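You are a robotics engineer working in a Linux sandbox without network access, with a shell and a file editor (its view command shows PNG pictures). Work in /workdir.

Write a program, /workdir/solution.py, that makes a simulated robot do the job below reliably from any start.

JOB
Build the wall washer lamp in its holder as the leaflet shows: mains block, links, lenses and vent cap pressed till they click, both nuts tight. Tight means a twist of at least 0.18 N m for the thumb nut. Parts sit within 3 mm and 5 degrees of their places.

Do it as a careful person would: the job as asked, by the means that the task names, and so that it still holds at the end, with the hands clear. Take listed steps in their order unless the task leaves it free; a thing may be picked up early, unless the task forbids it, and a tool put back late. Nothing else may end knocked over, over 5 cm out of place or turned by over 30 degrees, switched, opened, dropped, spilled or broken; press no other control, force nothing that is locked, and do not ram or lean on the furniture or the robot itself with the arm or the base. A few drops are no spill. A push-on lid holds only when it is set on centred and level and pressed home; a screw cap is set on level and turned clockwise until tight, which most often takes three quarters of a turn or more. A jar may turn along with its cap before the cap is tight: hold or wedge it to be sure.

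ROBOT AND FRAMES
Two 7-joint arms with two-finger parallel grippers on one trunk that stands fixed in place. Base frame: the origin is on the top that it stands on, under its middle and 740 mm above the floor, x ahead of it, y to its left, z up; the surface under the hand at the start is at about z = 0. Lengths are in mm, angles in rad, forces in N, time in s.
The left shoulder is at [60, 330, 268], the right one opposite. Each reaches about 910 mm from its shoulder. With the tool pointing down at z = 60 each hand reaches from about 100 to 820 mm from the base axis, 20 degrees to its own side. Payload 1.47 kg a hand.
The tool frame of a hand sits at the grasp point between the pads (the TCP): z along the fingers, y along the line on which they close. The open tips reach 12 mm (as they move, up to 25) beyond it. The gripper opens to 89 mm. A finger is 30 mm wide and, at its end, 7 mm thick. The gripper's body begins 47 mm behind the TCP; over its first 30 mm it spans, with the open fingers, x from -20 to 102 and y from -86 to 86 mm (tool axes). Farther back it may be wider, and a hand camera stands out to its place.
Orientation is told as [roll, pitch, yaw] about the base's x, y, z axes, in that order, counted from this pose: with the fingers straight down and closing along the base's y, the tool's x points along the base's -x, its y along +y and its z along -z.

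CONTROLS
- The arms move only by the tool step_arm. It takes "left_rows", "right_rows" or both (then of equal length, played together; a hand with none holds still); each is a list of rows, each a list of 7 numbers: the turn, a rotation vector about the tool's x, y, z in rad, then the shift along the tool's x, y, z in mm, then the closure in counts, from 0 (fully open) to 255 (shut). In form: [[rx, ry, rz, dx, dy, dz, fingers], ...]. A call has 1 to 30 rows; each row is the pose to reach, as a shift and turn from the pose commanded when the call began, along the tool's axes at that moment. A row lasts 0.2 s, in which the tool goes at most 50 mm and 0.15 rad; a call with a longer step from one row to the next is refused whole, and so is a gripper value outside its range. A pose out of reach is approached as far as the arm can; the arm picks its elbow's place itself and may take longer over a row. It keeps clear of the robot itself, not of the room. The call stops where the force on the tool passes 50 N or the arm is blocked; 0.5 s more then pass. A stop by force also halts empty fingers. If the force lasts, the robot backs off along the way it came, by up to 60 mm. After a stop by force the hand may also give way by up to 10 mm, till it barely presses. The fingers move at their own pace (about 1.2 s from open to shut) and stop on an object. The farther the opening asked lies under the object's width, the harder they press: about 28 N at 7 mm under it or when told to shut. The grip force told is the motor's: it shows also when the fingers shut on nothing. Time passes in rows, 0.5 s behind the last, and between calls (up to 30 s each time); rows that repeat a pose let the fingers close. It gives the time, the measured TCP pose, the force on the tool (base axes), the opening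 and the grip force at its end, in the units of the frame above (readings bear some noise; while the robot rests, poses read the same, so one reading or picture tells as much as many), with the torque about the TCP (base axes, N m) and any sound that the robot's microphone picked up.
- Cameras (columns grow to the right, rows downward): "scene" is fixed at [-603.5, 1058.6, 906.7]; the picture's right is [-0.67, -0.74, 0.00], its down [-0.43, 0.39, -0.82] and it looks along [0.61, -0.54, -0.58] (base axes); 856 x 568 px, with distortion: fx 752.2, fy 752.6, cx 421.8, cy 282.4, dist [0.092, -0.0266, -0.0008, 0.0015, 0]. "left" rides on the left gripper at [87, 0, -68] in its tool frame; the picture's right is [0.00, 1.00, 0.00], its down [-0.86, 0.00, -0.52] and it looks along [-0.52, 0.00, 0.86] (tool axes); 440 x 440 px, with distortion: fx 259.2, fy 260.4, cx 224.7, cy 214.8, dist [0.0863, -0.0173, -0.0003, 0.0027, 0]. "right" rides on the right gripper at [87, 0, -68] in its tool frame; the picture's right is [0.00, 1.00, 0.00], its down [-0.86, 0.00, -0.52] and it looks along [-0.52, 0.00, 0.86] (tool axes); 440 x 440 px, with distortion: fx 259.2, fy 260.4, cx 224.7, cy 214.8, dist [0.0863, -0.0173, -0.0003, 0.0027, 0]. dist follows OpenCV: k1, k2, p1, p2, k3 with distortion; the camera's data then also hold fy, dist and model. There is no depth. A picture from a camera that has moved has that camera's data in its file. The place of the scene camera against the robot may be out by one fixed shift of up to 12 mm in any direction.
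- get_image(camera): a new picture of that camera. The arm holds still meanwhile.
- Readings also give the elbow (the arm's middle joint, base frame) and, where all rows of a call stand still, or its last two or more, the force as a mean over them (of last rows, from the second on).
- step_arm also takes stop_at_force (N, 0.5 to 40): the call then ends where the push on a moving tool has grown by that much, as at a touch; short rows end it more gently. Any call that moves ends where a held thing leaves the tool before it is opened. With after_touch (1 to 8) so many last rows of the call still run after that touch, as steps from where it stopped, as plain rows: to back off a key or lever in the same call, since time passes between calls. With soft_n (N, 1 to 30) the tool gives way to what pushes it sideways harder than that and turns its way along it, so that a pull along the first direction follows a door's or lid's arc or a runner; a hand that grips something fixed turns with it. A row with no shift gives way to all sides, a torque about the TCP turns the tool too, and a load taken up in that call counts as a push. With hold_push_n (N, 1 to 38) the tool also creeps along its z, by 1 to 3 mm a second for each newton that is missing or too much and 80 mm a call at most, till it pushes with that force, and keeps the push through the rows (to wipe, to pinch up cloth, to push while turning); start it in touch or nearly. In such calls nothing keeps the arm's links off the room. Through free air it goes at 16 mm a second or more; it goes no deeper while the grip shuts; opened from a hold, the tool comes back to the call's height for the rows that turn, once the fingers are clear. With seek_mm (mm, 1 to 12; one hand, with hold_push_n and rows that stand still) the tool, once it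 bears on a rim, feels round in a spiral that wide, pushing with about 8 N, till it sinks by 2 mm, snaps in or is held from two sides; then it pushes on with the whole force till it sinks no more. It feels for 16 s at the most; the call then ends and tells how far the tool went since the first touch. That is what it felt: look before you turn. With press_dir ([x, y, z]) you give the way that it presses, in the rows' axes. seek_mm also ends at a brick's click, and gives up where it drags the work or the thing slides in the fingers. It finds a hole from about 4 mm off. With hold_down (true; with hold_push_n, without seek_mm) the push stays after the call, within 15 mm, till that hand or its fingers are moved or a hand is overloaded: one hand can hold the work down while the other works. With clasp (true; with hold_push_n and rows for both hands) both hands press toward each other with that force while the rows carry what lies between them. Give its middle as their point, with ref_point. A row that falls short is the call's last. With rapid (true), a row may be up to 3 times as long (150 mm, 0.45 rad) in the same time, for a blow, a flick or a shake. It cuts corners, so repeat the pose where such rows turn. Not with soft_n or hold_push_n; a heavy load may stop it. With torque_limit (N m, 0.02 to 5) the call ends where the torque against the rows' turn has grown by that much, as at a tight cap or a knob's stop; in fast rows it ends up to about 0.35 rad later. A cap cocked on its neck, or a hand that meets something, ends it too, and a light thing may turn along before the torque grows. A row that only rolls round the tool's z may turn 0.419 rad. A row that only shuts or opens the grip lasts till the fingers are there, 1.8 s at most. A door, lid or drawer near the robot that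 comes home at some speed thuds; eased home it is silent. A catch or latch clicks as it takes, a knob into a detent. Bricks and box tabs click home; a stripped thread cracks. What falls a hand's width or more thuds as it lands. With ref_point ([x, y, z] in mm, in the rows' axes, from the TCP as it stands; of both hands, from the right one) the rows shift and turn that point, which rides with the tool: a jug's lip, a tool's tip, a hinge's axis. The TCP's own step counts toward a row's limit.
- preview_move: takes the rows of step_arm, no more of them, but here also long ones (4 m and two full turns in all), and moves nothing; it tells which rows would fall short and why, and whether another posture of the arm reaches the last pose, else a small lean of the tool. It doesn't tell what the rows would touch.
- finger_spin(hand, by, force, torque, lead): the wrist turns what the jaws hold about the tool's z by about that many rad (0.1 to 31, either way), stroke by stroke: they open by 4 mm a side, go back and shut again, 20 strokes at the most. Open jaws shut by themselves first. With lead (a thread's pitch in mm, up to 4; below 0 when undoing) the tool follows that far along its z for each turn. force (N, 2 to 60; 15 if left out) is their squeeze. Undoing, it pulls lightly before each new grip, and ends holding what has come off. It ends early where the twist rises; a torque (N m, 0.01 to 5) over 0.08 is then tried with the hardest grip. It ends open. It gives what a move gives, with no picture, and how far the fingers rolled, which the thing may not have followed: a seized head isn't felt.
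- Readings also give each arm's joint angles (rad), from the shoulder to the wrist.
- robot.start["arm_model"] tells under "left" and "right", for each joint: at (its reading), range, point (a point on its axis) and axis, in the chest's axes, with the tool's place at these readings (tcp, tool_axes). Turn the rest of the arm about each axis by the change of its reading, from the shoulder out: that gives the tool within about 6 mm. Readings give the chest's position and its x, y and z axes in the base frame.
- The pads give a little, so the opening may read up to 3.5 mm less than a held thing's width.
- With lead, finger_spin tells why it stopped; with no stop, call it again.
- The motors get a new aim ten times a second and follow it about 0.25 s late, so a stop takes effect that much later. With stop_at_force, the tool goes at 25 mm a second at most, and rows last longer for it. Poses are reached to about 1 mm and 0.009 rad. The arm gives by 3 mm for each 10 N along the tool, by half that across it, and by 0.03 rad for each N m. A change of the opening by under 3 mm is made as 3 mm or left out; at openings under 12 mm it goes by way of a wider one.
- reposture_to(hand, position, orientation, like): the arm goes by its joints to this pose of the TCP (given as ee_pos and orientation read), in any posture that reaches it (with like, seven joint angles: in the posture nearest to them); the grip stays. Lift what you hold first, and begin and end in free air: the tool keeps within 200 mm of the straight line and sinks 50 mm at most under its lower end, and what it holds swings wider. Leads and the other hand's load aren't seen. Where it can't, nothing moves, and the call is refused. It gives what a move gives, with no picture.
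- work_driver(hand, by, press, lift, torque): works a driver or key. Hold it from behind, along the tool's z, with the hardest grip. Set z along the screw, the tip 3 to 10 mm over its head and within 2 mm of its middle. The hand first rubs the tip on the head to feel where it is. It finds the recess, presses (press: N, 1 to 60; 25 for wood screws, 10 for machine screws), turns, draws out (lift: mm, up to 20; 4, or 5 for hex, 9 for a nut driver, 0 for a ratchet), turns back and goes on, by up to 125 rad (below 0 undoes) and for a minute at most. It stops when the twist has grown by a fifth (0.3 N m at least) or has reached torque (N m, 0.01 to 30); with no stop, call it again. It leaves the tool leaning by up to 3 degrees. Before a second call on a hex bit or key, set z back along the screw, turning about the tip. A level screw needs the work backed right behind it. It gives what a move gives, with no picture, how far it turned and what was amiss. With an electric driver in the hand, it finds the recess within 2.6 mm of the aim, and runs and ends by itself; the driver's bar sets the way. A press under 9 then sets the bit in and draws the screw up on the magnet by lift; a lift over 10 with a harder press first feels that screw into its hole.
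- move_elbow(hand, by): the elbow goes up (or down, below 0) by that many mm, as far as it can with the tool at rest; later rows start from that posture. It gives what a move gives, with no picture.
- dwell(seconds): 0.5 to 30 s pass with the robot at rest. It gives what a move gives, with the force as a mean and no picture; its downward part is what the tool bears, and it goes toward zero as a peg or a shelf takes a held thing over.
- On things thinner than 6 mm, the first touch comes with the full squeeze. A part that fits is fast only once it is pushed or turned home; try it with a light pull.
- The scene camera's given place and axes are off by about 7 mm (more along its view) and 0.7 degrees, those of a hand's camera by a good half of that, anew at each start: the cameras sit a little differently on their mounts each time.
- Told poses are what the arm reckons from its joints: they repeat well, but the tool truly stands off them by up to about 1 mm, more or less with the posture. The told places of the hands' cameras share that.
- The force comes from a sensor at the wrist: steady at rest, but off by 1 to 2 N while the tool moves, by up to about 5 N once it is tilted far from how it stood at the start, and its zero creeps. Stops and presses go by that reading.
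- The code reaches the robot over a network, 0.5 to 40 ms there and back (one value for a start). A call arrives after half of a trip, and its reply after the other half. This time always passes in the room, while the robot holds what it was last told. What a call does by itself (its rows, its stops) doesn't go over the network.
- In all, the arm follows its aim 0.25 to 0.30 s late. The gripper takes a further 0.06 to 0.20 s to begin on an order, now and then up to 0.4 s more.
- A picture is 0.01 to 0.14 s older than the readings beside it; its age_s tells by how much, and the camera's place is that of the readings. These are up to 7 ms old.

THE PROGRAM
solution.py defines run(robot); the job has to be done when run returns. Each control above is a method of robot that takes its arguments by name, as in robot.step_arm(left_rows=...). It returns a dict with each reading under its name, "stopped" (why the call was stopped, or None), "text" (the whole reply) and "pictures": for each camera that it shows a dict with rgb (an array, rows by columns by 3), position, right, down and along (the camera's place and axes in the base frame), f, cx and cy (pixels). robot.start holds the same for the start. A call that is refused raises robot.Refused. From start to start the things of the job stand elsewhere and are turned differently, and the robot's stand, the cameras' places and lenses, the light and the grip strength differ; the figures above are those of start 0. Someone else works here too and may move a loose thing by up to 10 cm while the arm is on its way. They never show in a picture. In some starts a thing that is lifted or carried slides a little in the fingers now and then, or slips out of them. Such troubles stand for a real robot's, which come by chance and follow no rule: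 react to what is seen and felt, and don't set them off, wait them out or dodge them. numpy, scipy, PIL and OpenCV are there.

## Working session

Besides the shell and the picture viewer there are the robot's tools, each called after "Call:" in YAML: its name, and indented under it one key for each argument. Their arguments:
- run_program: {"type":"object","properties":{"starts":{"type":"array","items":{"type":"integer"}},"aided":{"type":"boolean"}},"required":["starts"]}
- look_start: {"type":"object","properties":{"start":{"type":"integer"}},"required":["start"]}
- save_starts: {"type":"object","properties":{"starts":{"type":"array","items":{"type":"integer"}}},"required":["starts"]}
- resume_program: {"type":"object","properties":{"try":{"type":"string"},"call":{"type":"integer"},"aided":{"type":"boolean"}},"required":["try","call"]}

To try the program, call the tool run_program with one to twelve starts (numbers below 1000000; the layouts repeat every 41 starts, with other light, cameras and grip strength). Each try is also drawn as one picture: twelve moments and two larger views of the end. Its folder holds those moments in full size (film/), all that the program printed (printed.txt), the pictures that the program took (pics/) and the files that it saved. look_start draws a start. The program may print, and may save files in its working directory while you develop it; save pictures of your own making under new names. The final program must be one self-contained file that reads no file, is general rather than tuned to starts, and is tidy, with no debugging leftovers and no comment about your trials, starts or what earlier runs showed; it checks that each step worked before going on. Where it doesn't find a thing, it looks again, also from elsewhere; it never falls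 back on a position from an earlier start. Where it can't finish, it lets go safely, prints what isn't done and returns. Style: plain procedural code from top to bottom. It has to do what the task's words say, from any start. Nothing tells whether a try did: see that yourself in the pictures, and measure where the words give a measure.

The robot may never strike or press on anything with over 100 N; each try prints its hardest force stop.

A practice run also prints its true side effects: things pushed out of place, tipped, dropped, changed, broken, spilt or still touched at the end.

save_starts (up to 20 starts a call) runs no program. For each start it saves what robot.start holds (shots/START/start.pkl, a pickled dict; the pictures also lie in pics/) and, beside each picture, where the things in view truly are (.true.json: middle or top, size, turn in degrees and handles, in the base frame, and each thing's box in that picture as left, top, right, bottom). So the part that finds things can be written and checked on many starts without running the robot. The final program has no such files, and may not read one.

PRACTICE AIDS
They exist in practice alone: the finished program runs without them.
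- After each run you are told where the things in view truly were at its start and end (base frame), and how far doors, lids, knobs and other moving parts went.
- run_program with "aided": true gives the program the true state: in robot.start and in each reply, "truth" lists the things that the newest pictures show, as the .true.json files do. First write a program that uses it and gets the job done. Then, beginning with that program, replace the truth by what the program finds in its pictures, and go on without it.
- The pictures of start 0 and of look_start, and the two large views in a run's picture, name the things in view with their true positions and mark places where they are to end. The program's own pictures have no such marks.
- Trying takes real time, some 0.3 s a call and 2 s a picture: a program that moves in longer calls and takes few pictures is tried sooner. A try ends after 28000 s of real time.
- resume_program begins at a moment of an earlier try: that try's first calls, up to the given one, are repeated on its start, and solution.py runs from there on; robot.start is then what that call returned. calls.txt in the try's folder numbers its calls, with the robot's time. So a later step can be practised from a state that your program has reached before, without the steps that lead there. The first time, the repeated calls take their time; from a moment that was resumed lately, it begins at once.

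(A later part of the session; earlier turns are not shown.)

```bash
cd /workdir && cat src/3_room* src/4_arm*
```

```text
# ---------------------------------------------------------------- obstacles

def block(pose, length, width, height, rounding=0.0):
    """A box that stands on the pose, with its upright edges rounded."""
    half = np.array([length, width, height]) / 2
    return Record(centre=place(pose, [0, 0, half[2]]), axes=pose[:3, :3], half=half, rounding=rounding,
                  extent=abs(pose[:3, :3]) @ half)


def pillar(pose, radius, height):
    return block(pose, 2 * radius, 2 * radius, height, radius)


def shape_blocks(form, pose):
    blocks = []
    for body in form.bodies:
        low, high = body.min(0), body.max(0)
        foot = pose @ frame(*(low + high)[:2] / 2, low[2])
        blocks.append(block(foot, *(high - low), (high - low)[0] / 2 if len(body) > 16 else 0.0))
    return blocks


def robot_blocks(arms):
    """The mast between the arms and the arms' columns with their flanges."""
    blocks = [pillar(frame(), 55, 700)]
    for arm in arms:
        blocks += [pillar(frame(*arm.shoulder[:2]), 48, 330), pillar(frame(*arm.shoulder[:2]), 63, 12)]
    return blocks


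def lamp_blocks(lamp):
    return ([block(lamp @ frame(LAMP_MIDDLE), 356, 94, PLATE), block(lamp @ frame(LAMP_MIDDLE), 280, 42, PLATE + 18)]
            + [pillar(lamp @ frame(x), 7, STUD_TOP) for x in STUDS])


def low_obstacles(bench, besides=None):
    """The lamp as far as it is built, and the loose parts."""
    blocks = [] if bench.lamp is None else lamp_blocks(bench.lamp)
    for part in bench.built + bench.loose:
        if part is not besides:
            blocks += shape_blocks(SHAPES[part.kind], part.pose)
    return blocks


def gap(obstacles, points, enough=30.0):
    """The least distance from the points to the obstacles, negative inside one."""
    least, low, high = enough, points.min(0), points.max(0)
    for obstacle in obstacles:
        near, far = obstacle.centre - obstacle.extent - least, obstacle.centre + obstacle.extent + least
        if (far < low).any() or (near > high).any():
            continue
        close = points[((points > near) & (points < far)).all(1)]
        if len(close):
            out = abs((close - obstacle.centre) @ obstacle.axes) - obstacle.half
            flat = out[:, :2] + obstacle.rounding
            side = np.hypot(*np.maximum(flat, 0).T) + np.minimum(flat.max(1), 0) - obstacle.rounding
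            apart = np.hypot(np.maximum(side, 0), np.maximum(out[:, 2], 0)) + np.minimum(np.maximum(side, out[:, 2]), 0)
            least = min(least, apart.min())
            if least < 0:
                break
    return least


def box_surface(x, y, z, spacing):
    """Points on the faces of the box that spans the three ranges."""
    ticks = [np.linspace(low, high, int(np.ceil((high - low) / spacing)) + 1) for low, high in (x, y, z)]
    points = np.stack(np.meshgrid(*ticks), -1).reshape(-1, 3)
    return points[(points == [x[0], y[0], z[0]]).any(1) | (points == [x[1], y[1], z[1]]).any(1)]


def tip_length(opening):
    """How far the fingertips reach beyond the TCP."""
    return np.interp(opening, [0, 19, 33, 44, 54, 68, 88.8], [24.7, 25.1, 24.7, 23.8, 22.3, 19.3, 12.2])


@lru_cache(maxsize=None)
def hand_points(opening):
    """Points on the fingers, the gripper's body, the camera and the wrist, in the hand's frame."""
    half, tip = opening / 2, -tip_length(opening)
    finger = np.vstack([box_surface((-15, 15), (half, half + 7), (tip, tip + 10), 7),
                        box_surface((-15, 15), (half, half + 13), (tip + 10, 20), 10),
                        *(box_surface((-16, 16), (half, min(half + out, 86)), (z, z + 12), 16)
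                          for out, z in ((24, 20), (40, 32), (54, 44), (54, 62)))])
    body = np.vstack([box_surface((-37, 37), (-54, 54), (47, 120), 19), box_surface((-60, -37), (-30, 30), (80, 120), 20),
                      box_surface((76, 110), (-14, 14), (64, 98), 12), box_surface((37, 110), (-20, 20), (98, 125), 20),
                      *(disc(48, z, count=16) for z in range(130, 300, 28))])
    return np.vstack([finger, finger * [1, -1, 1], body])


# ---------------------------------------------------------------- moving the arms

WIDE_OPEN, TRAVEL_HEIGHT = 88.8, 56.0
CAMERA_AHEAD, CAMERA_UP, CAMERA_TILT = 87.0, 68.0, 0.545
UPPER_ARM, FOREARM, WRIST_OFFSET, HAND_LENGTH = 297.7, 351.2, 76.0, 247.0


def make_arm(bench, name, side):
    shoulder = np.add(bench.reply["chest position"], bench.reply["arm_model"][name]["point"][0])
    return Record(bench=bench, name=name, side=side, shoulder=shoulder, mount=np.zeros(6),
                  opening=WIDE_OPEN, held=None, parked=False, dead_ends=[])


def reading(arm, name):
    return np.float64(arm.bench.reply[f"{arm.name}_{name}"])


def hand_pose(arm):
    roll, pitch, yaw = reading(arm, "orientation")
    return frame(*reading(arm, "ee_pos"), yaw, pitch, roll) @ frame(heading=PI)


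def angles_of(pose):
    return Rotation.from_matrix(pose[:3, :3]).as_euler("ZYX")


def polar(arm, pose):
    """A hand's pose as bearing and distance from its arm's column, height, wrist turn, tilt and roll."""
    x, y = pose[:2, 3] - arm.shoulder[:2]
    heading, tilt, roll = angles_of(pose)
    bearing = np.arctan2(y, x)
    return np.array([bearing, np.hypot(x, y), pose[2, 3], wrap(heading - bearing), tilt, roll])


def from_polar(arm, bearing, radius, z, turn=0.0, tilt=0.0, roll=0.0):
    x, y = arm.shoulder[:2] + radius * np.array([np.cos(bearing), np.sin(bearing)])
    return frame(x, y, z, bearing + turn, tilt, roll)


def wrist_of(arm, pose):
    """From the shoulder to the wrist joint."""
    up = pose[:3, 2]
    top = pose[:3, 3] + HAND_LENGTH * up - arm.shoulder
    outward = top * [1, 1, 0] - up * (top[:2] @ up[:2])
    return top - WRIST_OFFSET * outward / np.linalg.norm(outward)


def reach_left(arm, pose, nearest=105):
    """About how many mm the arm has to spare in this pose; negative where it is out of reach,
    folds too tightly, or comes too near the mast or the other arm's column."""
    wrist = wrist_of(arm, pose)
    span = np.linalg.norm(wrist)
    x, y = pose[:2, 3] - arm.shoulder[:2]
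    turn = wrap(heading_of(pose) - np.arctan2(y, x))
    line = place(pose, [0, 0, HAND_LENGTH])[:2] - arm.shoulder[:2]
    posts = np.array([[0, 0], arm.shoulder[:2] * [1, -1]]) - arm.shoulder[:2]
    apart = np.linalg.norm(posts - np.clip(posts @ line / (line @ line), 0, 1)[:, None] * line, axis=1) - [108, 195]
    return min(span - nearest, 644 - span, np.hypot(*wrist[:2]) - 40, 150 * (2.45 - abs(turn)), *apart)


def easy_posture(arm, pose):
    """Joint angles near the pose with the elbow upright over the line to the hand."""
    wrist = wrist_of(arm, pose)
    span = np.linalg.norm(wrist)
    lift = np.arccos(np.clip((UPPER_ARM ** 2 + span ** 2 - FOREARM ** 2) / (2 * UPPER_ARM * span), -1, 1))
    bend = np.arccos(np.clip((span ** 2 - UPPER_ARM ** 2 - FOREARM ** 2) / (2 * UPPER_ARM * FOREARM), -1, 1))
    shoulder, elbow = np.arccos(wrist[2] / span) - lift - 0.177, bend + 0.4
    bearing, _, _, turn, _, _ = polar(arm, pose)
    return [-arm.side * bearing, shoulder, 0.0, elbow, 0.0, PI - shoulder - elbow, arm.side * turn]


def reposture(arm, pose):
    """Goes by the joints to a pose high above the bench. Returns whether the robot found a way."""
    orientation = angles_of(pose @ frame(heading=PI))[::-1]
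    try:
        arm.bench.reply = arm.bench.robot.reposture_to(
            hand=arm.name, position=pose[:3, 3].tolist(), orientation=orientation.tolist(),
            like=[float(angle) for angle in easy_posture(arm, pose)])
    except arm.bench.robot.Refused:
        return False
    return True


def has_hold(arm):
    return abs(reading(arm, "grip_width") - arm.held.width) < 4.5


def rows_to(arm, poses):
    closure = int(np.clip(round(255 * (1 - arm.opening / WIDE_OPEN)), 0, 255))
    steps = inverse(hand_pose(arm)) @ np.array(poses)
    turns = Rotation.from_matrix(steps[:, :3, :3]).as_rotvec()
    for before, turn in zip(turns, turns[1:]):
        if before @ turn < -2:
            turn *= 1 - 2 * PI / np.linalg.norm(turn)
    moves = np.c_[turns, steps[:, :3, 3]] * [1, -1, -1, 1, -1, -1]
    return {f"{arm.name}_rows": [move + [closure] for move in moves.tolist()]}


def can_follow(arm, poses):
    """Whether the robot itself expects the hand to get through these poses."""
    reply = arm.bench.robot.preview_move(**rows_to(arm, poses))
    if "fall short" in reply["text"]: note("preview", polar(arm, poses[-1]), reply["text"][-200:])  #dev
    return "fall short" not in reply["text"]


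def play(arm, poses, **options):
    """Moves the hand through the poses, one row for each. Returns why it was stopped, if it was."""
    for first in range(0, len(poses), 22):
        reply = arm.bench.reply = arm.bench.robot.step_arm(**rows_to(arm, poses[first:first + 22]), **options)
        arm.bench.heard += " ".join(line for line in reply["text"].splitlines() if line.startswith("heard"))
        if arm.held and not has_hold(arm):
            kind, arm.held, arm.bench.lost = arm.held.kind, None, hand_pose(arm)
            note("DROP", kind, hand_pose(arm)[:3, 3], reading(arm, "grip_width"), reply["stopped"])  #dev
            raise Failed(f"the {kind} left the fingers")
        if reply["stopped"]:
            return reply["stopped"]
    return None


def set_opening(arm, opening):
    arm.opening = min(opening, WIDE_OPEN)
    play(arm, [hand_pose(arm)] * 2)


def turn_between(a, b):
    return np.arccos(np.clip((np.trace(a[:3, :3].T @ b[:3, :3]) - 1) / 2, -1, 1))


def arc(arm, start, end, bulge=0.0, stride=40.0):
    """Poses from start to end, a stride apart at most, that swing round the arm's column."""
    first, last = polar(arm, start), polar(arm, end)

    def at(parts):
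        return [from_polar(arm, *(first + (last - first) * t + [0, bulge * np.sin(PI * t), 0, 0, 0, 0])) for t in parts]

    coarse = at(np.linspace(0, 1, 9))
    pace = max(max(np.linalg.norm(b[:3, 3] - a[:3, 3]) / stride, turn_between(a, b) / (0.13 * stride / 40))
               for a, b in zip(coarse, coarse[1:]))
    steps = np.r_[0.5, np.ones(int(8 * pace)), 0.5]
    return at(np.cumsum(steps) / steps.sum())


def carried_points(arm):
    opening = max(arm.opening, reading(arm, "grip_width"))
    points = hand_points(int(round(opening)))
    if arm.held:
        hull = SHAPES[arm.held.kind].points
        points = np.vstack([points, place(arm.held.in_hand, box_surface(*zip(hull.min(0), hull.max(0)), 9))])
    return points


def is_free(bench, poses, points, room, besides=None):
    """Whether the points keep this much room from the bench and what lies on it, in all the poses."""
    cloud = np.vstack([place(pose, points) for pose in poses])
    return (cloud[:, 2].min() > room and gap(bench.tall, cloud, 1) > 0
            and gap(low_obstacles(bench, besides), cloud, room + 1) > room)


def at_least(pose, z):
    return shifted(pose, z=max(z - pose[2, 3], 0))


def free_ways(arm, goal):
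    """Free ways to the goal, lowest first, as legs: straight up, round the column, straight down."""
    start, points = hand_pose(arm), carried_points(arm)
    for level in min(start[2, 3], goal[2, 3]) + np.r_[0:120:15, 120:390:45]:
        rise, fall = at_least(start, level), at_least(goal, level)
        if min(place(pose, points)[:, 2].min() for pose in (rise, fall)) < TRAVEL_HEIGHT \
                or not is_free(arm.bench, [fall], points, 10):
            continue
        for bulge in (0, 70, -70):
            poses = arc(arm, rise, fall, bulge, 18)
            if min(reach_left(arm, pose) for pose in poses) > min(reach_left(arm, start), 0) - 4 \
                    and is_free(arm.bench, poses, points, 10):
                yield [(start, rise, 0), (rise, fall, bulge), (fall, goal, 0)]


def go(arm, goal, onward=()):
    """Takes a free way to the goal, if there is one after which the onward poses are in reach too."""
    for legs in islice(free_ways(arm, goal), 3):
        swing = arc(arm, *legs[1])
        if can_follow(arm, [legs[1][0]] + swing[::len(swing) // 16 + 1] + [legs[1][1], goal, *onward]):
            break
    else:
        return False
    for start, end, bulge in legs:
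        if np.linalg.norm(end[:3, 3] - start[:3, 3]) > 0.5 or turn_between(start, end) > 0.01:
            stopped = play(arm, arc(arm, start, end, bulge, 30 if arm.held else 42) + [end])
            if stopped or np.linalg.norm(hand_pose(arm)[:3, 3] - end[:3, 3]) > 6:
                raise Failed(f"the {arm.name} hand did not get through ({stopped})")
    return True


def straighten(arm, bearing):
    """Takes the hand high over the bench at this bearing, with the elbow over the line to it."""
    note("straighten", arm.name, reading(arm, "joint angles"))  #dev
    here = polar(arm, hand_pose(arm))[0]
    if not go(arm, from_polar(arm, here, 320, 330)):
        rise(arm, max(200 - hand_pose(arm)[2, 3], 1))
    for between in np.linspace(here, bearing, int(abs(bearing - here) / 1.3) + 2)[1:]:
        reposture(arm, from_polar(arm, between, 320, 330))


def parking_pose(arm):
    return from_polar(arm, arm.side * 1.15, 320, 330)


def park(arm):
    if not arm.parked and (not go(arm, parking_pose(arm)) or abs(reading(arm, "joint angles")[2]) > 0.3):
        straighten(arm, arm.side * 1.15)
    arm.parked = True


def ruled_out(arm, pose):
    """Whether the arm has already failed to get to much the same pose."""
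    return any(np.linalg.norm(pose[:3, 3] - other[:3, 3]) < 25 and turn_between(pose, other) < 0.2 for other in arm.dead_ends)


def reaches(arm, goal, *onward):
    """Takes the hand to the goal through free air, with the other arm out of the way. Returns whether it found a way."""
    for other in arm.bench.arms:
        if other is not arm:
            park(other)
    arm.parked = False
    bearing, radius = polar(arm, goal)[:2]
    askew = abs(reading(arm, "joint angles")[2]) + abs(bearing - polar(arm, hand_pose(arm))[0]) / 2
    if (radius > 240 or askew < 0.8 or arm.held) and go(arm, goal, onward):
        return True
    if askew > 0.3:
        straighten(arm, bearing)
        if go(arm, goal, onward):
            return True
    arm.dead_ends += [goal, *onward]
    return False


def travel(arm, goal, *onward):
    if not reaches(arm, goal, *onward):
        raise Failed(f"the {arm.name} hand has no free way")


def settle(arm, goal, within=0.3, lever=40.0):
    """Corrects the hand's pose till it is off sideways by less than this, also at the lever's end."""
    for _ in range(5):
        pose = hand_pose(arm)
        tips = place(pose, [0, 0, -25]) - place(goal, [0, 0, -25])
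        twist = lever * abs(wrap(heading_of(pose) - heading_of(goal)))
        if max(np.hypot(*tips[:2]), twist, abs(tips[2]) / 3, 25 * turn_between(pose, goal)) < within:
            return
        play(arm, [goal] * 2)


def lower(arm, depth, force=4.0, stride=1.0):
    """Goes straight down by the depth or till the hand touches something. Returns whether it did."""
    pose = hand_pose(arm)
    steps = np.linspace(0, depth, min(int(np.ceil(abs(depth) / stride)), 22) + 1)[1:]
    return play(arm, [shifted(pose, z=-step) for step in steps], stop_at_force=force) is not None


def rise(arm, height, stride=12.0):
    pose = hand_pose(arm)
    play(arm, [shifted(pose, z=step) for step in np.linspace(0, height, int(np.ceil(height / stride)) + 1)[1:]])


def take_view(arm):
    return make_view(arm.bench.robot.get_image(camera=arm.name)["pictures"][arm.name], arm.mount)
```

```bash
cd /workdir && cat src/5_find* src/6_look*
```

```text
# ---------------------------------------------------------------- finding things

SMALL_PARTS = {"driver": 21, "mains block": 9, "red module": 22, "green module": 22, "blue module": 22,
               "link": 8.5, "reflector": 19, "lens": 18.5, "nut": 13, "vent cap": 11}


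def spots(view, inside, outside, radius, z):
    """Where a disc of this radius on the level z shows the one colour map and its rim the other,
    as a list of (merit, point), best first."""
    eye, along = view.pose[:3, 3], view.pose[:3, 2]
    height = eye[2] - z
    step = max(height / view.focal[0], radius / 8)
    middle = eye + along * height / max(-along[2], 0.5)
    grid = level_grid(middle, min(1.7 * height, 480), step, z)
    pixels = project(view, grid)
    seen = in_picture(view, pixels).astype(np.float32)
    ticks = np.arange(-int((radius + 14) / step), int((radius + 14) / step) + 1) * step
    out = np.hypot(*np.meshgrid(ticks, ticks)) - radius

    def mean(image, mask):
        return cv2.filter2D(image, -1, (mask / mask.sum()).astype(np.float32), borderType=cv2.BORDER_CONSTANT)

    core, rim = out < 0, (out > 3) & (out < 12)
    merit = (mean(sample(inside, pixels) * seen, core) * mean(sample(outside, pixels) * seen, rim)
             / np.maximum(mean(seen, rim), 0.7))
    peaks = (merit == ndimage.maximum_filter(merit, int(2 * radius / step) | 1)) & (merit > 0.15)
    return sorted(zip(merit[peaks], grid[peaks]), key=lambda spot: -spot[0])


def rows_of_three(first, second, third):
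    """Poses of the rows of three spots that lie 62 mm apart, one from each list, with their merits."""
    rows = []
    for (a, start), (b, middle), (c, end) in product(first[:8], second[:8], third[:8]):
        if abs(np.linalg.norm(end - start) - 124) < 10 and np.linalg.norm((start + end) / 2 - middle) < 5:
            rows.append((a * b * c, frame(*middle[:2], 0, np.arctan2(*(end - start)[1::-1]))))
    return rows


def dot_spots(view, colour):
    colours = colour_maps(view)
    return spots(view, np.maximum(colours[colour], colours["mat"] * (colour == "green")), colours["pale"], 7.5, PLATE)


def find_lamp(views):
    rows = [row for view in views for row in rows_of_three(*(dot_spots(view, colour) for colour in DOTS))]
    return max(rows, key=lambda row: row[0])[1] if rows else None


def find_cover(view):
    """The cover, from its three windows: a list of (merit, pose) with one entry at most."""
    colours, form = colour_maps(view), SHAPES["cover"]
    windows = spots(view, np.maximum(1 - colours["plain"], ramp(colours["value"], 0.45, 0.3)), colours["plain"], 14, 41.4)
    found = []
    for _, row in rows_of_three(windows, windows, windows):
        pose = row @ frame(-WINDOWS[1])
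        body, beyond = (project(view, place(pose, oblong(40, 30, 41.4, x))) for x in (-125, 211))
        shows = [np.mean(sample(colours["plain"], ends) - 0.5) * in_clear_sight(view, ends).mean() for ends in (body, beyond)]
        if shows[0] - shows[1] > 0.2 and mean_at(view, "value", pose, disc(8, 41.4, WINDOWS[1])) < 0.8:
            pose, outline, marks = fit_edges(view, form, pose, (0, 1, 3))
            found.append(((outline + marks) / 2, pose))
    return sorted(found, key=lambda entry: -entry[0])[:1]


def slant(view, point):
    """How far the line of sight to the point is from upright."""
    x, y, z = view.pose[:3, 3] - point
    return np.arctan2(np.hypot(x, y), z)


def overlap(part, other):
    """Whether two sightings would take up the same place."""
    if "cover" in (part.kind, other.kind):
        return part.kind == other.kind
    return distance(part.pose, other.pose) < max(SMALL_PARTS[part.kind] + SMALL_PARTS[other.kind] - 4, 20)


def hidden(view, obstacles, point):
    """Whether one of the obstacles stands between the camera and the point, or on the point."""
    return gap(obstacles, np.linspace(point, view.pose[:3, 3], 60), 1) < 0


def apartness(view, form, pose):
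    """How much of what lies just around a part is the mat or its tape marks (0 to 1)."""
    points, normals, is_mark = model_edges(view, form, pose)
    pixels = project(view, place(pose, points)) + normals * (2 + 3 / pixel_size(view, pose[:3, 3]))
    pixels = pixels[~is_mark & in_clear_sight(view, pixels)]
    colours = colour_maps(view)
    return sample(np.maximum(colours["mat"], colours["yellow"]), pixels).mean() if len(pixels) > 8 else 0.0


def sightings(bench, view):
    """The upright loose parts that a view shows on the mat, as records of kind, pose and merit."""
    colours = colour_maps(view)
    blockers = bench.tall + lamp_blocks(bench.lamp)[:1]
    covers = [Record(kind="cover", pose=pose, merit=merit) for merit, pose in find_cover(view)
              if not any(part.kind == "cover" for part in bench.built)]
    for part in covers or [part for part in bench.loose if part.kind == "cover"]:
        blockers = blockers + shape_blocks(SHAPES["cover"], part.pose)
    seen = []
    for kind, radius in SMALL_PARTS.items():
        form = SHAPES[kind]
        ground = np.maximum(colours["mat"], colours["yellow"] * (form.colour != "yellow"))
        for merit, point in spots(view, colours[form.colour], ground, radius, form.height / 2):
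            if merit > 0.22 and on_bench(bench, point) and in_clear_sight(view, project(view, point)) \
                    and slant(view, point) < 0.96 and not hidden(view, blockers, point):
                merit, pose = locate(view, kind, frame(*point[:2]), 9 + form.radius - radius)
                seen.append(Record(kind=kind, pose=pose, merit=merit * ramp(apartness(view, form, pose), 0.5, 0.8)))
    parts = []
    for part in sorted(seen, key=lambda part: -part.merit):
        if part.merit > 0.4 and not any(overlap(part, other) for other in parts):
            parts.append(part)
    for part in parts + covers:
        part.coarseness = pixel_size(view, part.pose[:3, 3])
    return parts + covers


def on_bench(bench, point, within=720):
    along, across, _ = place(inverse(bench.lamp), point)
    return abs(along - LAMP_MIDDLE) < within and abs(across) < 450


def shows_bare(view, part):
    """Whether the view shows that the part is not where it is thought to be."""
    form, colours = SHAPES[part.kind], colour_maps(view)
    pixels = project(view, place(part.pose, form.bodies[0].mean(0) + 0.7 * (form.bodies[0] - form.bodies[0].mean(0))))
    pixels = pixels[in_clear_sight(view, pixels)]
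    return len(pixels) > len(form.bodies[0]) / 2 and sample(colours["mat"], pixels).mean() > 0.8


def take_in(bench, view):
    """Brings the list of loose parts up to date with a view. Returns the parts that it shows."""
    parts = sightings(bench, view)
    bench.loose = [part for part in bench.loose if not shows_bare(view, part)]
    for part in parts:
        rivals = [other for other in bench.loose if overlap(part, other)]
        if all(trust(part) > trust(other) or (other.kind == part.kind and distance(part.pose, other.pose) > 8)
               for other in rivals):
            bench.loose = [other for other in bench.loose if all(other is not rival for rival in rivals)] + [part]
    return parts


def trust(part):
    return part.merit / part.coarseness ** 0.5


def furniture(bench, views):
    """Obstacles for the leaning leaflet and the bin behind the lamp, from the mat that they hide."""
    grid = level_grid(place(bench.lamp, [LAMP_MIDDLE, 0, 0]), 760, 4, 0)
    bare, shown = np.zeros(grid.shape[:2], bool), {"pale": 0, "blue": 0}
    for view in views:
        pixels = project(view, grid)
        seen = in_clear_sight(view, pixels)
        bare |= seen & (sample(colour_maps(view)["mat"], pixels) > 0.7)
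        shown = {colour: share + seen * sample(colour_maps(view)[colour], pixels) for colour, share in shown.items()}
    behind = (grid[..., 0] > bench.lamp[0, 3] + 170) & (grid[..., 0] < bench.lamp[0, 3] + 420)
    regions, count = ndimage.label(ndimage.binary_opening(behind & ~bare, np.ones((21, 21))))
    blocks = []
    for label in range(1, count + 1):
        x, y, _ = grid[regions == label].T
        front = x < np.percentile(x, 1) + 40
        left, right = y[front].max() + 8, y[front].min() - 8
        foot = frame(np.percentile(x, 1) - 8, (left + right) / 2)
        if (shown["blue"][regions == label] > 0.5).mean() > 0.3:
            blocks.append(block(foot @ frame(120), 240, left - right, 130))
        elif left - right > 300:
            blocks += [block(foot @ frame(tilt=0.45) @ frame(100, 0, -60), 200, left - right, 380)]
    return blocks


# ---------------------------------------------------------------- looking around

def overhead_views(arm, bearings, radius, height):
    """Views straight down from places on a circle round the arm's column."""
    bench = arm.bench
    for bearing in bearings:
        camera = from_polar(arm, arm.side * np.radians(bearing), radius, height, tilt=-CAMERA_TILT)
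        pose = camera @ frame(-CAMERA_AHEAD, 0, -CAMERA_UP)
        if (bench.lamp is None or on_bench(bench, camera[:3, 3], 680)) and reach_left(arm, pose) > 0 and reaches(arm, pose):
            yield take_view(arm)


def viewpoints(arm, point, heading):
    """Free hand poses from which the camera shows the point, the nearest and steepest views with this heading first."""
    bearing, poses = polar(arm, frame(*point))[0], []
    for turned, back, aside, height in product((heading, bearing, bearing + 1.3, bearing - 1.3),
                                               (68, 45, 20, -10, -40), (0, 45, -45, 90, -90), (55, 80, 110, 150, 200)):
        out, up = np.hypot(CAMERA_AHEAD - back, aside), CAMERA_UP + height
        if abs(aside) < 0.5 * up and out < 0.85 * up:
            poses.append((up + out + 45 * abs(wrap(turned - heading)), frame(*point, turned) @ frame(-back, aside, height)))
    for _, pose in sorted(poses, key=lambda entry: entry[0]):
        if reach_left(arm, pose, 138) > 0 and polar(arm, pose)[1] > 195 and not ruled_out(arm, pose) \
                and is_free(arm.bench, [pose], hand_points(89), 12):
            yield pose


def look_at(arm, point, heading):
    arm.opening = WIDE_OPEN
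    for pose in islice(viewpoints(arm, point, heading), 3):
        if reaches(arm, pose):
            return take_view(arm)
    raise Failed(f"the {arm.name} hand has no place to look from")


def measure(view, form, guess, spread=2.0):
    """Fits a shape that lies within a few mm of the guess, keeping its heading. Returns (merit, pose)."""
    fits = [fit_edges(view, form, shifted(guess, x, y), (0, 1), (3, 2, 1.5, 1.5))
            for x, y in spread * np.array([(0, 0), (1, 0), (-1, 0), (0, 1), (0, -1)])]
    return max(((0.6 * outline + 0.4 * marks - 0.02 * distance(pose, guess), pose) for pose, outline, marks in fits),
               key=lambda fit: fit[0])


def dot_sightings(view, lamp):
    """The pixels at which a view shows the coloured dots, with their places along the lamp."""
    found = []
    for colour, x in DOTS.items():
        expected = place(lamp, [x, 0, PLATE])
        near = [point for merit, point in dot_spots(view, colour) if merit > 0.4 and np.linalg.norm(point - expected) < 28]
        if near:
            pose, outline, _ = fit_edges(view, SHAPES["dot"], frame(*near[0]), (0, 1))
            if outline > 0.7 and in_clear_sight(view, project(view, place(pose, disc(10, 0)))).all():
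                found.append((view, x, project(view, pose[:3, 3])))
    return found


def calibrate(arm):
    """Finds how the camera truly sits on the hand, and where this arm reckons the lamp to be,
    from views of the dots with the hand turned several ways."""
    bench, found = arm.bench, []
    dots = [place(bench.lamp, [x, 0, PLATE]) for x in DOTS.values()]
    dots.sort(key=lambda dot: abs(polar(arm, frame(*dot))[1] - 380))
    for turn, back, height in ((0, -20, 190), (-1.9, -20, 190), (-1.9, 35, 85), (0, 35, 85), (1.9, 35, 85), (1.9, -20, 190)):
        poses = [frame(*dot, polar(arm, frame(*dot))[0] + turn * share) @ frame(-back, 0, height)
                 for share in (1, 0.8) for dot in dots]
        poses = [pose for pose in poses if reach_left(arm, pose, 138) > 0 and is_free(bench, [pose], hand_points(89), 12)]
        if any(reaches(arm, pose) for pose in poses[:3]):
            found += dot_sightings(take_view(arm), bench.lamp)
    if len({id(view) for view, _, _ in found}) < 4 or len({x for _, x, _ in found}) < 2:
        raise Failed(f"the {arm.name} camera does not see the lamp's dots")

    def misses(values):
        lamp, errors = frame(*values[6:8], 0, values[8]), [values[:3] / 30, values[3:6] * 10]
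        for view, x, pixel in found:
            view.pose = view.told @ frame(*values[:6])
            errors.append(project(view, place(lamp, [x, 0, PLATE])) - pixel)
        return np.concatenate(errors)

    fit = least_squares(misses, np.r_[arm.mount, bench.lamp[:2, 3], heading_of(bench.lamp)], x_scale="jac")
    fit = least_squares(misses, fit.x, x_scale="jac", loss="soft_l1", f_scale=0.5)
    note("calibrated", arm.name, len(found), fit.x[:3], np.degrees(fit.x[3:6]), fit.x[6:8], np.degrees(fit.x[8]), np.std(fit.fun[6:]), abs(fit.fun[6:]).max())  #dev
    arm.mount = fit.x[:6]
    arm.lamp = bench.lamp = frame(*fit.x[6:8], 0, fit.x[8])


def survey(bench):
    """Finds the lamp, the furniture and the loose parts, and calibrates both cameras."""
    for arm in bench.arms + bench.arms[:1]:
        if not arm.parked:
            arm.parked = reposture(arm, parking_pose(arm))
    views = []
    for radius, height in ((370, 440), (300, 400)):
        for arm in bench.arms:
            for bearing in (-75, -40, -5, 30, 65, 100):
                views += [(arm, view) for view in overhead_views(arm, [bearing], radius, height)]
                if bench.lamp is None:
                    bench.lamp = find_lamp([views[-1][1]])
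        if bench.lamp is not None:
            break
    else:
        raise Failed("the lamp's base is not to be seen")
    bench.tall = robot_blocks(bench.arms) + furniture(bench, [view for _, view in views])
    for arm in bench.arms[::-1]:
        calibrate(arm)
    for arm, view in views:
        view.pose = view.told @ frame(*arm.mount)
    bench.tall = robot_blocks(bench.arms) + furniture(bench, [view for _, view in views])
    for _, view in views:
        take_in(bench, view)
    note("loose", [(part.kind, part.pose[:2, 3].round(1).tolist(), round(float(part.merit), 2)) for part in bench.loose])  #dev


def of_kind(bench, kind):
    return [part for part in bench.loose if part.kind == kind]


def search(bench, kind, around=None):
    """Looks again, from other places than before, till a part of this kind shows up."""
    bench.searches += 1
    shift = 15 * (bench.searches % 2)
    places = [(arm, bearing + shift, radius, height) for radius, height in ((290, 330), (470, 400))
              for arm in bench.arms for bearing in range(-90, 110, 30)]
    if around is not None:
        places.sort(key=lambda at: distance(around, from_polar(at[0], at[0].side * np.radians(at[1]), at[2], 0)))
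    for arm, bearing, radius, height in places:
        if of_kind(bench, kind):
            return
        arm.opening = WIDE_OPEN
        for view in overhead_views(arm, [bearing], radius, height):
            take_in(bench, view)
    if not of_kind(bench, kind):
        raise Failed(f"no {kind} is to be seen")
```

```bash
cd /workdir && cat src/7_pick* src/8_build*
```

```text
# ---------------------------------------------------------------- planning grasps

def handling(width, tips, offset, rim, entered=2.6):
    """A part's size between the fingers, the height of the fingertips above its underside, the grip's place
    along it, and how high above its seat it stands when it misses it and at most when it has entered."""
    return Record(width=width, tips=tips, offset=offset, rim=rim, entered=entered)


HANDLING = {"driver": handling(40, 7, -4, 5), "mains block": handling(36, 6, 0, 8),
            **{f"{colour} module": handling(42, 2, 0, 11) for colour in DOTS},
            "link": handling(16, 4, 4, 9.5), "reflector": handling(38, 6, 0, 5),
            "lens": handling(38, 5, 0, 4), "cover": handling(58, 16, 0, 21),
            "nut": handling(26, 5, 0, 17.6, 10), "vent cap": handling(22, 3, 0, 9)}


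def is_upright(part):
    return lean_of(part.pose) < 0.1


def lowest(pose, points):
    return place(pose, points)[:, 2].min()


def building_grips(part):
    """The grips with which an upright part can be built in, as (the part's pose or one that looks the same,
    the hand's pose in the part's frame, width)."""
    how, turns = HANDLING[part.kind], SHAPES[part.kind].turns or 16
    grips = [frame(how.offset, 0, how.tips + tip_length(how.width), turn) for turn in (0, PI)]
    return [(part.pose @ frame(heading=2 * PI * k / turns), grip, how.width) for grip in grips for k in range(turns)]


def flank_headings(part):
    """The headings across which the fingers meet the part squarely."""
    x, y, z = part.pose[:3, :3].T
    if SHAPES[part.kind].turns == 0:
        if abs(z[2]) > 0.99:
            return np.arange(16) * PI / 8
        x = y = np.cross(z, [0, 0, 1])
    return {np.arctan2(axis[1], axis[0]) + side for axis in (x, y, z) if abs(axis[2]) < 0.12 for side in (PI / 2, -PI / 2)}


def flank_grips(part, headings, tilts):
    """Grips on the flanks of a part however it rests, with the fingers' corners just clear of what it rests on."""
    grips = []
    for heading in headings:
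        turned = frame(*part.pose[:2, 3], 0, heading)
        points = place(inverse(turned) @ part.pose, SHAPES[part.kind].points)
        right, left = points[:, 1].min(), points[:, 1].max()
        flanks = [points[abs(points[:, 1] - side) < 1.2] for side in (left, right)]
        low, high = np.max([flank.min(0) for flank in flanks], 0), np.min([flank.max(0) for flank in flanks], 0)
        width, tip, span = left - right, tip_length(left - right), high[0] - low[0]
        for tilt, out, on_pad in product(tilts, (0, span / 4) if 30 < span < 60 else (0,), (0, 8, -8)):
            middle = (low + high) / 2 + [out, 0, 0]
            grasp = frame(*middle, tilt=tilt) @ frame(-on_pad, 0, tip - 7)
            grasp = shifted(grasp, z=max(points[:, 2].min() + 1.5 - lowest(grasp, oblong(30, 1, -tip)), 0))
            along, _, up = place(inverse(grasp), middle)
            if width < 70 and abs(along) < 13 and up > -tip - 1:
                grips.append((part.pose, inverse(part.pose) @ turned @ grasp, width))
    return grips


def finger_room(bench, part, grasp, width):
    """The widest of a few openings with which the hand is clear of all else in this pose, or None."""
    for opening in int(width + 0.5) + np.array([16, 11, 7]):
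        cloud = place(grasp, hand_points(opening))
        if cloud[:, 2].min() > 0.5 and gap(bench.tall, cloud, 1) > 0 and gap(low_obstacles(bench, part), cloud, 4) > 2.5:
            return opening
    return None


def ease(arm, pose, nearest=138):
    """How easily the arm works in this pose; negative where it cannot."""
    spare = min(reach_left(arm, pose, nearest), reach_left(arm, shifted(pose, z=90), nearest))
    if spare < 0 or ruled_out(arm, pose):
        return min(spare, -5)
    return min(spare, 70) * (1 - 0.1 * abs(polar(arm, pose)[3]) - 0.5 * lean_of(pose))


def grasp_plans(bench, part, grips, worth):
    """The ways to take the part with these grips, best first: easy to reach, with room for the fingers,
    and with a high worth(arm, grip, width) for what is to follow."""
    plans = []
    for arm, (pose, grip, width) in product(bench.arms, grips):
        at_part = ease(arm, pose @ grip)
        onward = worth(arm, grip, width) if at_part > 0 else 0
        if onward > 0:
            plans.append(Record(arm=arm, part=part, pose=pose, grip=grip, width=width,
                                ease=np.sqrt(at_part * onward) - 3 * arm.parked))
    tight = []
    for plan in sorted(plans, key=lambda plan: -plan.ease):
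        opening = finger_room(bench, part, plan.pose @ plan.grip, plan.width)
        if opening and opening > plan.width + 15:
            yield plan
        elif opening:
            tight.append((round(opening - plan.width), plan))
    yield from (plan for _, plan in sorted(tight, key=lambda entry: -entry[0]))


def building_plans(bench, part, seat):
    return grasp_plans(bench, part, building_grips(part), lambda arm, grip, width: ease(arm, seat @ grip, 105))


def moving_plans(bench, part):
    grips = flank_grips(part, flank_headings(part), (0, 0.26, 0.4, 0.52))
    return grasp_plans(bench, part, grips, lambda arm, grip, width: 70 - np.hypot(*grip[:2, 3]))


def turning_tilt(part, grip, width):
    """How far to tilt the hand back so that a tipped part comes upright, or from upside down onto its side:
    (how poorly that does, from its miss in angle and the fall that is left; the hand's tilt)."""
    grasp, hand = part.pose @ grip, hand_points(int(width))
    top = place(frame(heading=-heading_of(grasp)), part.pose[:3, 2])
    wanted = np.arctan2(top[0], top[2]) % (2 * PI)
    wanted -= PI / 2 * (wanted > 2)
    options = []
    for tilt in np.radians([-45, -55, -65, -72]):
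        fall = lowest(frame(tilt=tilt) @ inverse(grip), SHAPES[part.kind].points) - lowest(frame(tilt=tilt), hand) + 1.5
        options.append((abs(lean_of(grasp) - tilt - wanted) / 0.25 + max(fall, 0) / 9, tilt))
    return min(options)


def turning_plans(bench, part):
    top = part.pose[:3, 2]
    headings = [heading for heading in flank_headings(part) if abs(np.cross(top, frame(heading=heading)[:3, 0])[2]) < 0.15]
    grips = flank_grips(part, headings, (0, 0.2, 0.4, 0.6))
    return grasp_plans(bench, part, grips, lambda arm, grip, width: 70 - 30 * turning_tilt(part, grip, width)[0])


def useful_plans(bench, part, seat):
    return building_plans(bench, part, seat) if is_upright(part) else turning_plans(bench, part)


def free_places(bench, plan, tilt, turns, near):
    """Hand poses with this tilt and one of these wrist turns in which the planned grip puts the part down
    on free mat, those nearest to the given poses first."""
    arm, form = plan.arm, SHAPES[plan.part.kind]
    in_hand, hand = inverse(plan.grip), hand_points(int(plan.width + 16))
    tilted = frame(tilt=tilt)
    height = max(-lowest(tilted @ in_hand, form.points), 1.5 - lowest(tilted, hand_points(int(plan.width))))
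    body = place(in_hand, box_surface(*zip(form.points.min(0), form.points.max(0)), 9))
    obstacles = bench.tall + low_obstacles(bench, plan.part)
    spots = [frame(x, y, height) for x in range(130, 520, 35) for y in range(-630, 631, 35) if on_bench(bench, [x, y, 0], 560)]
    spots.sort(key=lambda spot: sum(distance(spot, pose) for pose in near))
    for spot, turn in product(spots, turns):
        pose = spot @ frame(heading=polar(arm, spot)[0] + turn) @ tilted
        if ease(arm, pose) > 12 and gap(obstacles, place(pose, body), 40) > 25 + 14 * (tilt < 0) \
                and gap(obstacles, place(pose, hand)) > 12:
            yield pose


def better_places(bench, plan, seat):
    """Hand poses that put the part down, resting as it does now, where it can be built in or turned over."""
    others = Record(**{**vars(bench), "loose": [other for other in bench.loose if other is not plan.part]})
    turns = (0, 0.8, -0.8, 1.6, -1.6)
    for pose in free_places(bench, plan, lean_of(plan.pose @ plan.grip), turns, [plan.pose, plan.pose, seat]):
        onward = next(useful_plans(others, Record(kind=plan.part.kind, pose=pose @ inverse(plan.grip)), seat), None)
        if onward and onward.ease > 25:
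            yield pose


# ---------------------------------------------------------------- picking up and putting down

def turned_like(pose, other, turns):
    """The pose that looks like the first one and is turned most nearly like the other."""
    step = inverse(pose) @ other
    angle = np.arctan2(step[1, 0] - step[0, 1], step[0, 0] + step[1, 1])
    return pose @ frame(heading=round(angle * turns / (2 * PI)) * 2 * PI / turns if turns else angle)


def look_closely(plan):
    """Measures the planned part from close by and brings the plan up to date."""
    arm, bench, kind = plan.arm, plan.arm.bench, plan.part.kind
    heading = heading_of(plan.pose @ plan.grip)
    middle = place(plan.pose, [0, 0, SHAPES[kind].height / 2]) + [0, 0, 8]
    view = look_at(arm, place(frame(*middle, heading), [110 * (kind == "cover"), 0, 12 * (kind == "cover")]), heading)
    bench.loose = [part for part in bench.loose if part is not plan.part]
    seen = [part for part in take_in(bench, view) if part.kind == kind and distance(part.pose, plan.pose) < 25]
    note("looked", kind, plan.pose[:2, 3], [(part.pose[:2, 3], np.degrees(lean_of(part.pose)), part.merit, truth_off(part.pose, kind)) for part in seen])  #dev
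    if not seen:
        bench.lost = plan.pose
        raise Failed(f"the {kind} is not where it was")
    pose = turned_like(seen[0].pose, plan.pose, SHAPES[kind].turns)
    if turn_between(pose, plan.pose) > 0.3 or reach_left(arm, pose @ plan.grip, 130) < 0:
        raise Failed(f"the {kind} lies otherwise than it seemed")
    plan.part, plan.pose = seen[0], pose


def pose_in_hand(arm, view):
    """Fits the held part, which can only slide and turn between the pads. Returns (merit, its pose in the hand)."""
    hand, form = hand_pose(arm), SHAPES[arm.held.kind]
    pose, outline, marks = fit_edges(view, form, hand @ arm.held.in_hand, (0, 2, 4), axes=hand)
    return 0.6 * outline + 0.4 * marks, inverse(hand) @ pose


def pick(plan):
    """Takes the part from the mat and notes how it sits in the hand."""
    arm, bench, kind = plan.arm, plan.arm.bench, plan.part.kind
    look_closely(plan)
    form, grasp = SHAPES[kind], plan.pose @ plan.grip
    opening = finger_room(bench, plan.part, grasp, plan.width)
    if opening is None:
        raise Failed(f"no room for the fingers at the {kind}")
    arm.opening = opening
    over = place(plan.pose, form.points)[:, 2].max() - lowest(grasp, hand_points(opening)) + 13
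    travel(arm, shifted(grasp, z=over), grasp)
    pose, outline, _ = fit_edges(take_view(arm), form, plan.pose, (0, 1))
    note("pregrasp", pose[:2, 3] - plan.pose[:2, 3], outline, opening, over)  #dev
    if outline < 0.3 or distance(pose, plan.pose) > 3.5:
        raise Failed(f"the {kind} has been moved")
    settle(arm, shifted(grasp, z=over), 1.0)
    if lower(arm, hand_pose(arm)[2, 3] - grasp[2, 3], 5, 2.5) and hand_pose(arm)[2, 3] > grasp[2, 3] + 2:
        rise(arm, over)
        raise Failed(f"a finger came down on something at the {kind}")
    settle(arm, grasp, 0.6, 10)
    set_opening(arm, plan.width - 9)
    width = reading(arm, "grip_width")
    if not plan.width - 3 < width < plan.width + 1.5:
        note("width", width, plan.width)  #dev
        set_opening(arm, opening)
        rise(arm, over)
        raise Failed(f"the fingers did not close on the {kind}")
    planned, found = inverse(plan.grip), inverse(hand_pose(arm)) @ plan.pose
    slack = found[:3, 3] - planned[:3, 3]
    arm.held = Record(kind=kind, width=width, in_hand=shifted(planned, slack[0], 0, slack[2]), origin=hand_pose(arm))
    bench.loose = [part for part in bench.loose if part is not plan.part]
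    merit, seen = pose_in_hand(arm, take_view(arm))
    note("gripped", width, reading(arm, "finger_force"), slack, merit, seen[:3, 3] - arm.held.in_hand[:3, 3], np.degrees(lean_of(inverse(seen) @ arm.held.in_hand)), truth_off(hand_pose(arm) @ arm.held.in_hand, kind))  #dev


def let_go(arm, height):
    """Opens the fingers a little and lifts them off the part."""
    width, arm.held = arm.held.width, None
    set_opening(arm, width + 9)
    rise(arm, height)


def nearest_rest(kind, pose):
    """The resting pose on the mat that a part takes when it is let go in this pose."""
    form = SHAPES[kind]
    middle, options = place(pose, form.points.mean(0)), []
    for rest, k in product(form.rests, range(form.turns or 24)):
        option = rest @ frame(heading=2 * PI * k / (form.turns or 24))
        options.append(frame(*middle[:2]) @ turned_like(frame(), pose @ inverse(option), 0) @ option)
    return min(options, key=lambda option: turn_between(option, pose))


def put_down(arm, places):
    """Sets the held part on the mat with the hand in the first of these poses that it gets to."""
    held = arm.held
    for goal in islice(places, 6):
        if go(arm, shifted(goal, z=26), [goal]):
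            break
    else:
        goal = held.origin
        travel(arm, shifted(goal, z=26), goal)
    settle(arm, shifted(goal, z=26), 1.5)
    lower(arm, 26.5, 3, 1.5)
    note("put", hand_pose(arm)[:3, 3] - goal[:3, 3], np.degrees(polar(arm, goal)[3:5]), reading(arm, "joint angles"))  #dev
    part = Record(kind=held.kind, pose=nearest_rest(held.kind, hand_pose(arm) @ held.in_hand), merit=0.6, coarseness=1.0)
    let_go(arm, 62)
    arm.bench.loose.append(part)


def move_to_better_place(bench, part, seat):
    for plan in islice(moving_plans(bench, part), 6):
        if next(better_places(bench, plan, seat), None) is not None:
            note("relay", part.kind, plan.arm.name, plan.pose[:2, 3], np.degrees(lean_of(plan.pose @ plan.grip)), plan.width)  #dev
            pick(plan)
            put_down(plan.arm, better_places(bench, plan, seat))
            return
    raise Failed(f"the {part.kind} is out of reach")


def turn_over(bench, plan):
    """Picks a tipped part up, tilts the hand far back and puts the part down on its next face."""
    cost, tilt = turning_tilt(plan.part, plan.grip, plan.width)
    note("turn", plan.part.kind, plan.arm.name, np.degrees([lean_of(plan.pose), lean_of(plan.pose @ plan.grip), tilt]), cost, plan.width)  #dev
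    pick(plan)
    put_down(plan.arm, free_places(bench, plan, tilt, (1.2, -1.2), [plan.pose]))


# ---------------------------------------------------------------- building

def step(kind, x, z, gauge, gauge_x, gauge_z, fastening=None):
    """A part, its seat along the lamp, the feature by which the seat is measured, and how it is made fast."""
    return Record(kind=kind, seat=frame(x, 0, z), gauge=gauge, gauge_at=frame(gauge_x, 0, gauge_z), fastening=fastening)


TIGHTENING = 0.27
STEPS = [
    step("driver", -123, PLATE, "post", -93, PLATE),
    step("mains block", -167, PLATE, "pins", -167, PLATE, "press"),
    *(step(f"{colour} module", x, PLATE, "dot", x, PLATE) for colour, x in DOTS.items()),
    *(step("link", x - 31, 33, "post", x - 31, PLATE, "press") for x in DOTS.values()),
    *(step("reflector", x, 33, f"{colour} module", x, PLATE) for colour, x in DOTS.items()),
    *(step("lens", x, 49, "reflector", x, 33, "press") for x in DOTS.values()),
    step("cover", LAMP_MIDDLE, PLATE, "stud", STUDS[0], STUD_TOP),
    *(step("nut", x, 65.4, "stud", x, STUD_TOP, "screw") for x in STUDS),
    step("vent cap", -133, 65.4, "spigot", -133, 74.5, "press"),
]


def gauge(arm, feature, at, heading):
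    """Measures a feature of the lamp, given in the lamp's frame. Returns its pose."""
    form, guess = SHAPES[feature], arm.lamp @ at
    view = look_at(arm, place(guess, [0, 0, form.height]), heading)
    merit, pose = measure(view, form, guess)
    note("gauge", feature, merit, place(inverse(guess), pose[:3, 3]), truth_near(guess, "finned"))  #dev
    return pose if merit > 0.4 and distance(pose, guess) < 4 else guess


def find_seat(arm, step, heading):
    seat = gauge(arm, step.gauge, step.gauge_at, heading) @ inverse(step.gauge_at) @ step.seat
    if step.kind == "cover":
        first = place(seat, [STUDS[0] - LAMP_MIDDLE, 0, 0])
        second = gauge(arm, step.gauge, frame(STUDS[1], 0, STUD_TOP), heading)[:3, 3]
        seat = frame(*(first + second)[:2] / 2, PLATE, np.arctan2(*(second - first)[1::-1]))
    return seat


def height_over(arm, goal):
    return hand_pose(arm)[2, 3] - goal[2, 3]


def clicked(bench):
    return bench.heard.rfind("snap") > bench.heard.rfind("pop")


def feel_into_seat(arm, goal):
    """Lowers the held part at places round the goal till it sinks into its seat."""
    kind = arm.held.kind
    how, height = HANDLING[kind], HANDLING[kind].rim
    for attempt in range(30):
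        spread, angle = 0.45 * np.sqrt(attempt), 2.4 * attempt
        settle(arm, shifted(goal, spread * np.cos(angle), spread * np.sin(angle), height + 1.5), 0.35, SHAPES[kind].radius)
        for force in (4, 10):
            lower(arm, height_over(arm, goal) + 2 + force / 2, force)
            height = height_over(arm, goal)
            note("poke", attempt, force, place(inverse(goal), hand_pose(arm)[:3, 3]), np.degrees(wrap(heading_of(hand_pose(arm)) - heading_of(goal))), arm.bench.heard)  #dev
            if height < how.entered or clicked(arm.bench):
                return
            if height > how.rim - 0.8:
                break
        rise(arm, 2)
    raise Failed(f"the {kind} does not go into its seat")


def press(arm, forces):
    """Presses down with each force in turn till there is a click."""
    for force in forces:
        if not clicked(arm.bench):
            lower(arm, 0.65 * force + 3, force, 1.0)
            note("press", force, hand_pose(arm)[:3, 3], arm.bench.heard)  #dev


def press_with_fingertips(arm, part):
    top = frame(*place(part.pose, [0, 0, SHAPES[part.kind].height + tip_length(0)]), heading_of(hand_pose(arm)))
    set_opening(arm, 0)
    settle(arm, shifted(top, z=10), 0.5)
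    lower(arm, 14, 3)
    press(arm, (24, 32, 40, 40))
    arm.opening = WIDE_OPEN
    rise(arm, 30)


def screw_tight(arm, goal):
    """Spins the nut down its stud, then measures the twist that it holds."""
    bench, held, arm.held = arm.bench, arm.held, None
    for _ in range(6):
        bench.reply = bench.robot.finger_spin(hand=arm.name, by=31, force=20, torque=TIGHTENING, lead=1.25)
        note("spin", height_over(arm, goal), bench.reply["stopped"], bench.reply["text"].split("fingers rolled")[-1].split())  #dev
        if bench.reply["stopped"]:
            break
    set_opening(arm, 0)
    pose, rest = hand_pose(arm), reading(arm, "moment")[2]
    stopped = play(arm, [pose @ frame(heading=-0.008 * k) for k in range(1, 23)], torque_limit=TIGHTENING)
    twist = reading(arm, "moment")[2] - rest
    note("twist", rest, twist, stopped, turn_between(pose, hand_pose(arm)), reading(arm, "grip_width"), reading(arm, "finger_force"))  #dev
    arm.held = held


def build_in(plan, step):
    arm, bench, form = plan.arm, plan.arm.bench, SHAPES[step.kind]
    if abs(reading(arm, "joint angles")[2]) > 0.9:
        straighten(arm, polar(arm, arm.lamp)[0])
    seat = find_seat(arm, step, heading_of(arm.lamp @ plan.grip))
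    pick(plan)
    goal, rim = seat @ inverse(arm.held.in_hand), HANDLING[step.kind].rim
    hover = 72 if step.kind == "cover" else max(32, rim + 12)
    travel(arm, shifted(goal, z=hover), goal)
    settle(arm, shifted(goal, z=hover), 0.8, form.radius)
    merit, seen = pose_in_hand(arm, take_view(arm))
    note("hover", merit, seen[:3, 3] - arm.held.in_hand[:3, 3], np.degrees(lean_of(inverse(seen) @ arm.held.in_hand)), truth_off(hand_pose(arm) @ arm.held.in_hand, step.kind))  #dev
    bench.heard = ""
    lower(arm, hover - rim - 2, 4, 2)
    feel_into_seat(arm, goal)
    if step.fastening == "press":
        press(arm, (12, 20))
    if step.fastening == "screw":
        screw_tight(arm, goal)
    let_go(arm, form.height + 20)
    part = Record(kind=step.kind, pose=seat)
    if step.fastening == "press" and not clicked(bench):
        press_with_fingertips(arm, part)
        if not clicked(bench): note("TROUBLE NO CLICK")  #dev
    bench.built.append(part)
    pose, outline, marks = fit_edges(take_view(arm), form, seat, (0, 1))
    note("check", place(inverse(seat), pose[:3, 3]), outline, marks, truth_off(seat, step.kind))  #dev


def clear_hands(bench):
    """Puts what is still held back where it lay, and lifts the hands."""
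    for arm in bench.arms:
        if arm.held:
            put_down(arm, [])


def do_step(bench, step):
    seat = bench.lamp @ step.seat
    wanted = sum(later.kind == step.kind for later in STEPS[len(bench.built):])
    for _ in range(8):
        try:
            clear_hands(bench)
            if not of_kind(bench, step.kind):
                search(bench, step.kind, bench.lost)
            parts = sorted(of_kind(bench, step.kind), key=lambda part: -part.merit)[:wanted]
            plan = next((plan for part in parts for plan in useful_plans(bench, part, seat)), None)
            if plan is None:
                move_to_better_place(bench, parts[0], seat)
            elif not is_upright(plan.part):
                turn_over(bench, plan)
            else:
                note("== plan", step.kind, plan.arm.name, plan.pose[:2, 3], round(plan.ease))  #dev
                build_in(plan, step)
                return
        except Failed as trouble:
            note("TROUBLE", trouble)  #dev
            if "to be seen" in str(trouble): raise  #dev
    raise Failed(f"the {step.kind} could not be built in")


def run(robot):
    bench = Record(robot=robot, reply=robot.start, heard="", lamp=None, loose=[], built=[], lost=None, searches=0)
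    bench.arms = [make_arm(bench, "left", 1), make_arm(bench, "right", -1)]
    bench.tall = robot_blocks(bench.arms)
    try:
        if not dev_resume(bench):  #dev
            survey(bench)
        for step in STEPS[len(bench.built):]:
            dev_checkpoint(bench)  #dev
            do_step(bench, step)
        for arm in bench.arms:
            park(arm)
    except Failed as trouble:
        print(f"Not finished: {trouble}.")
```

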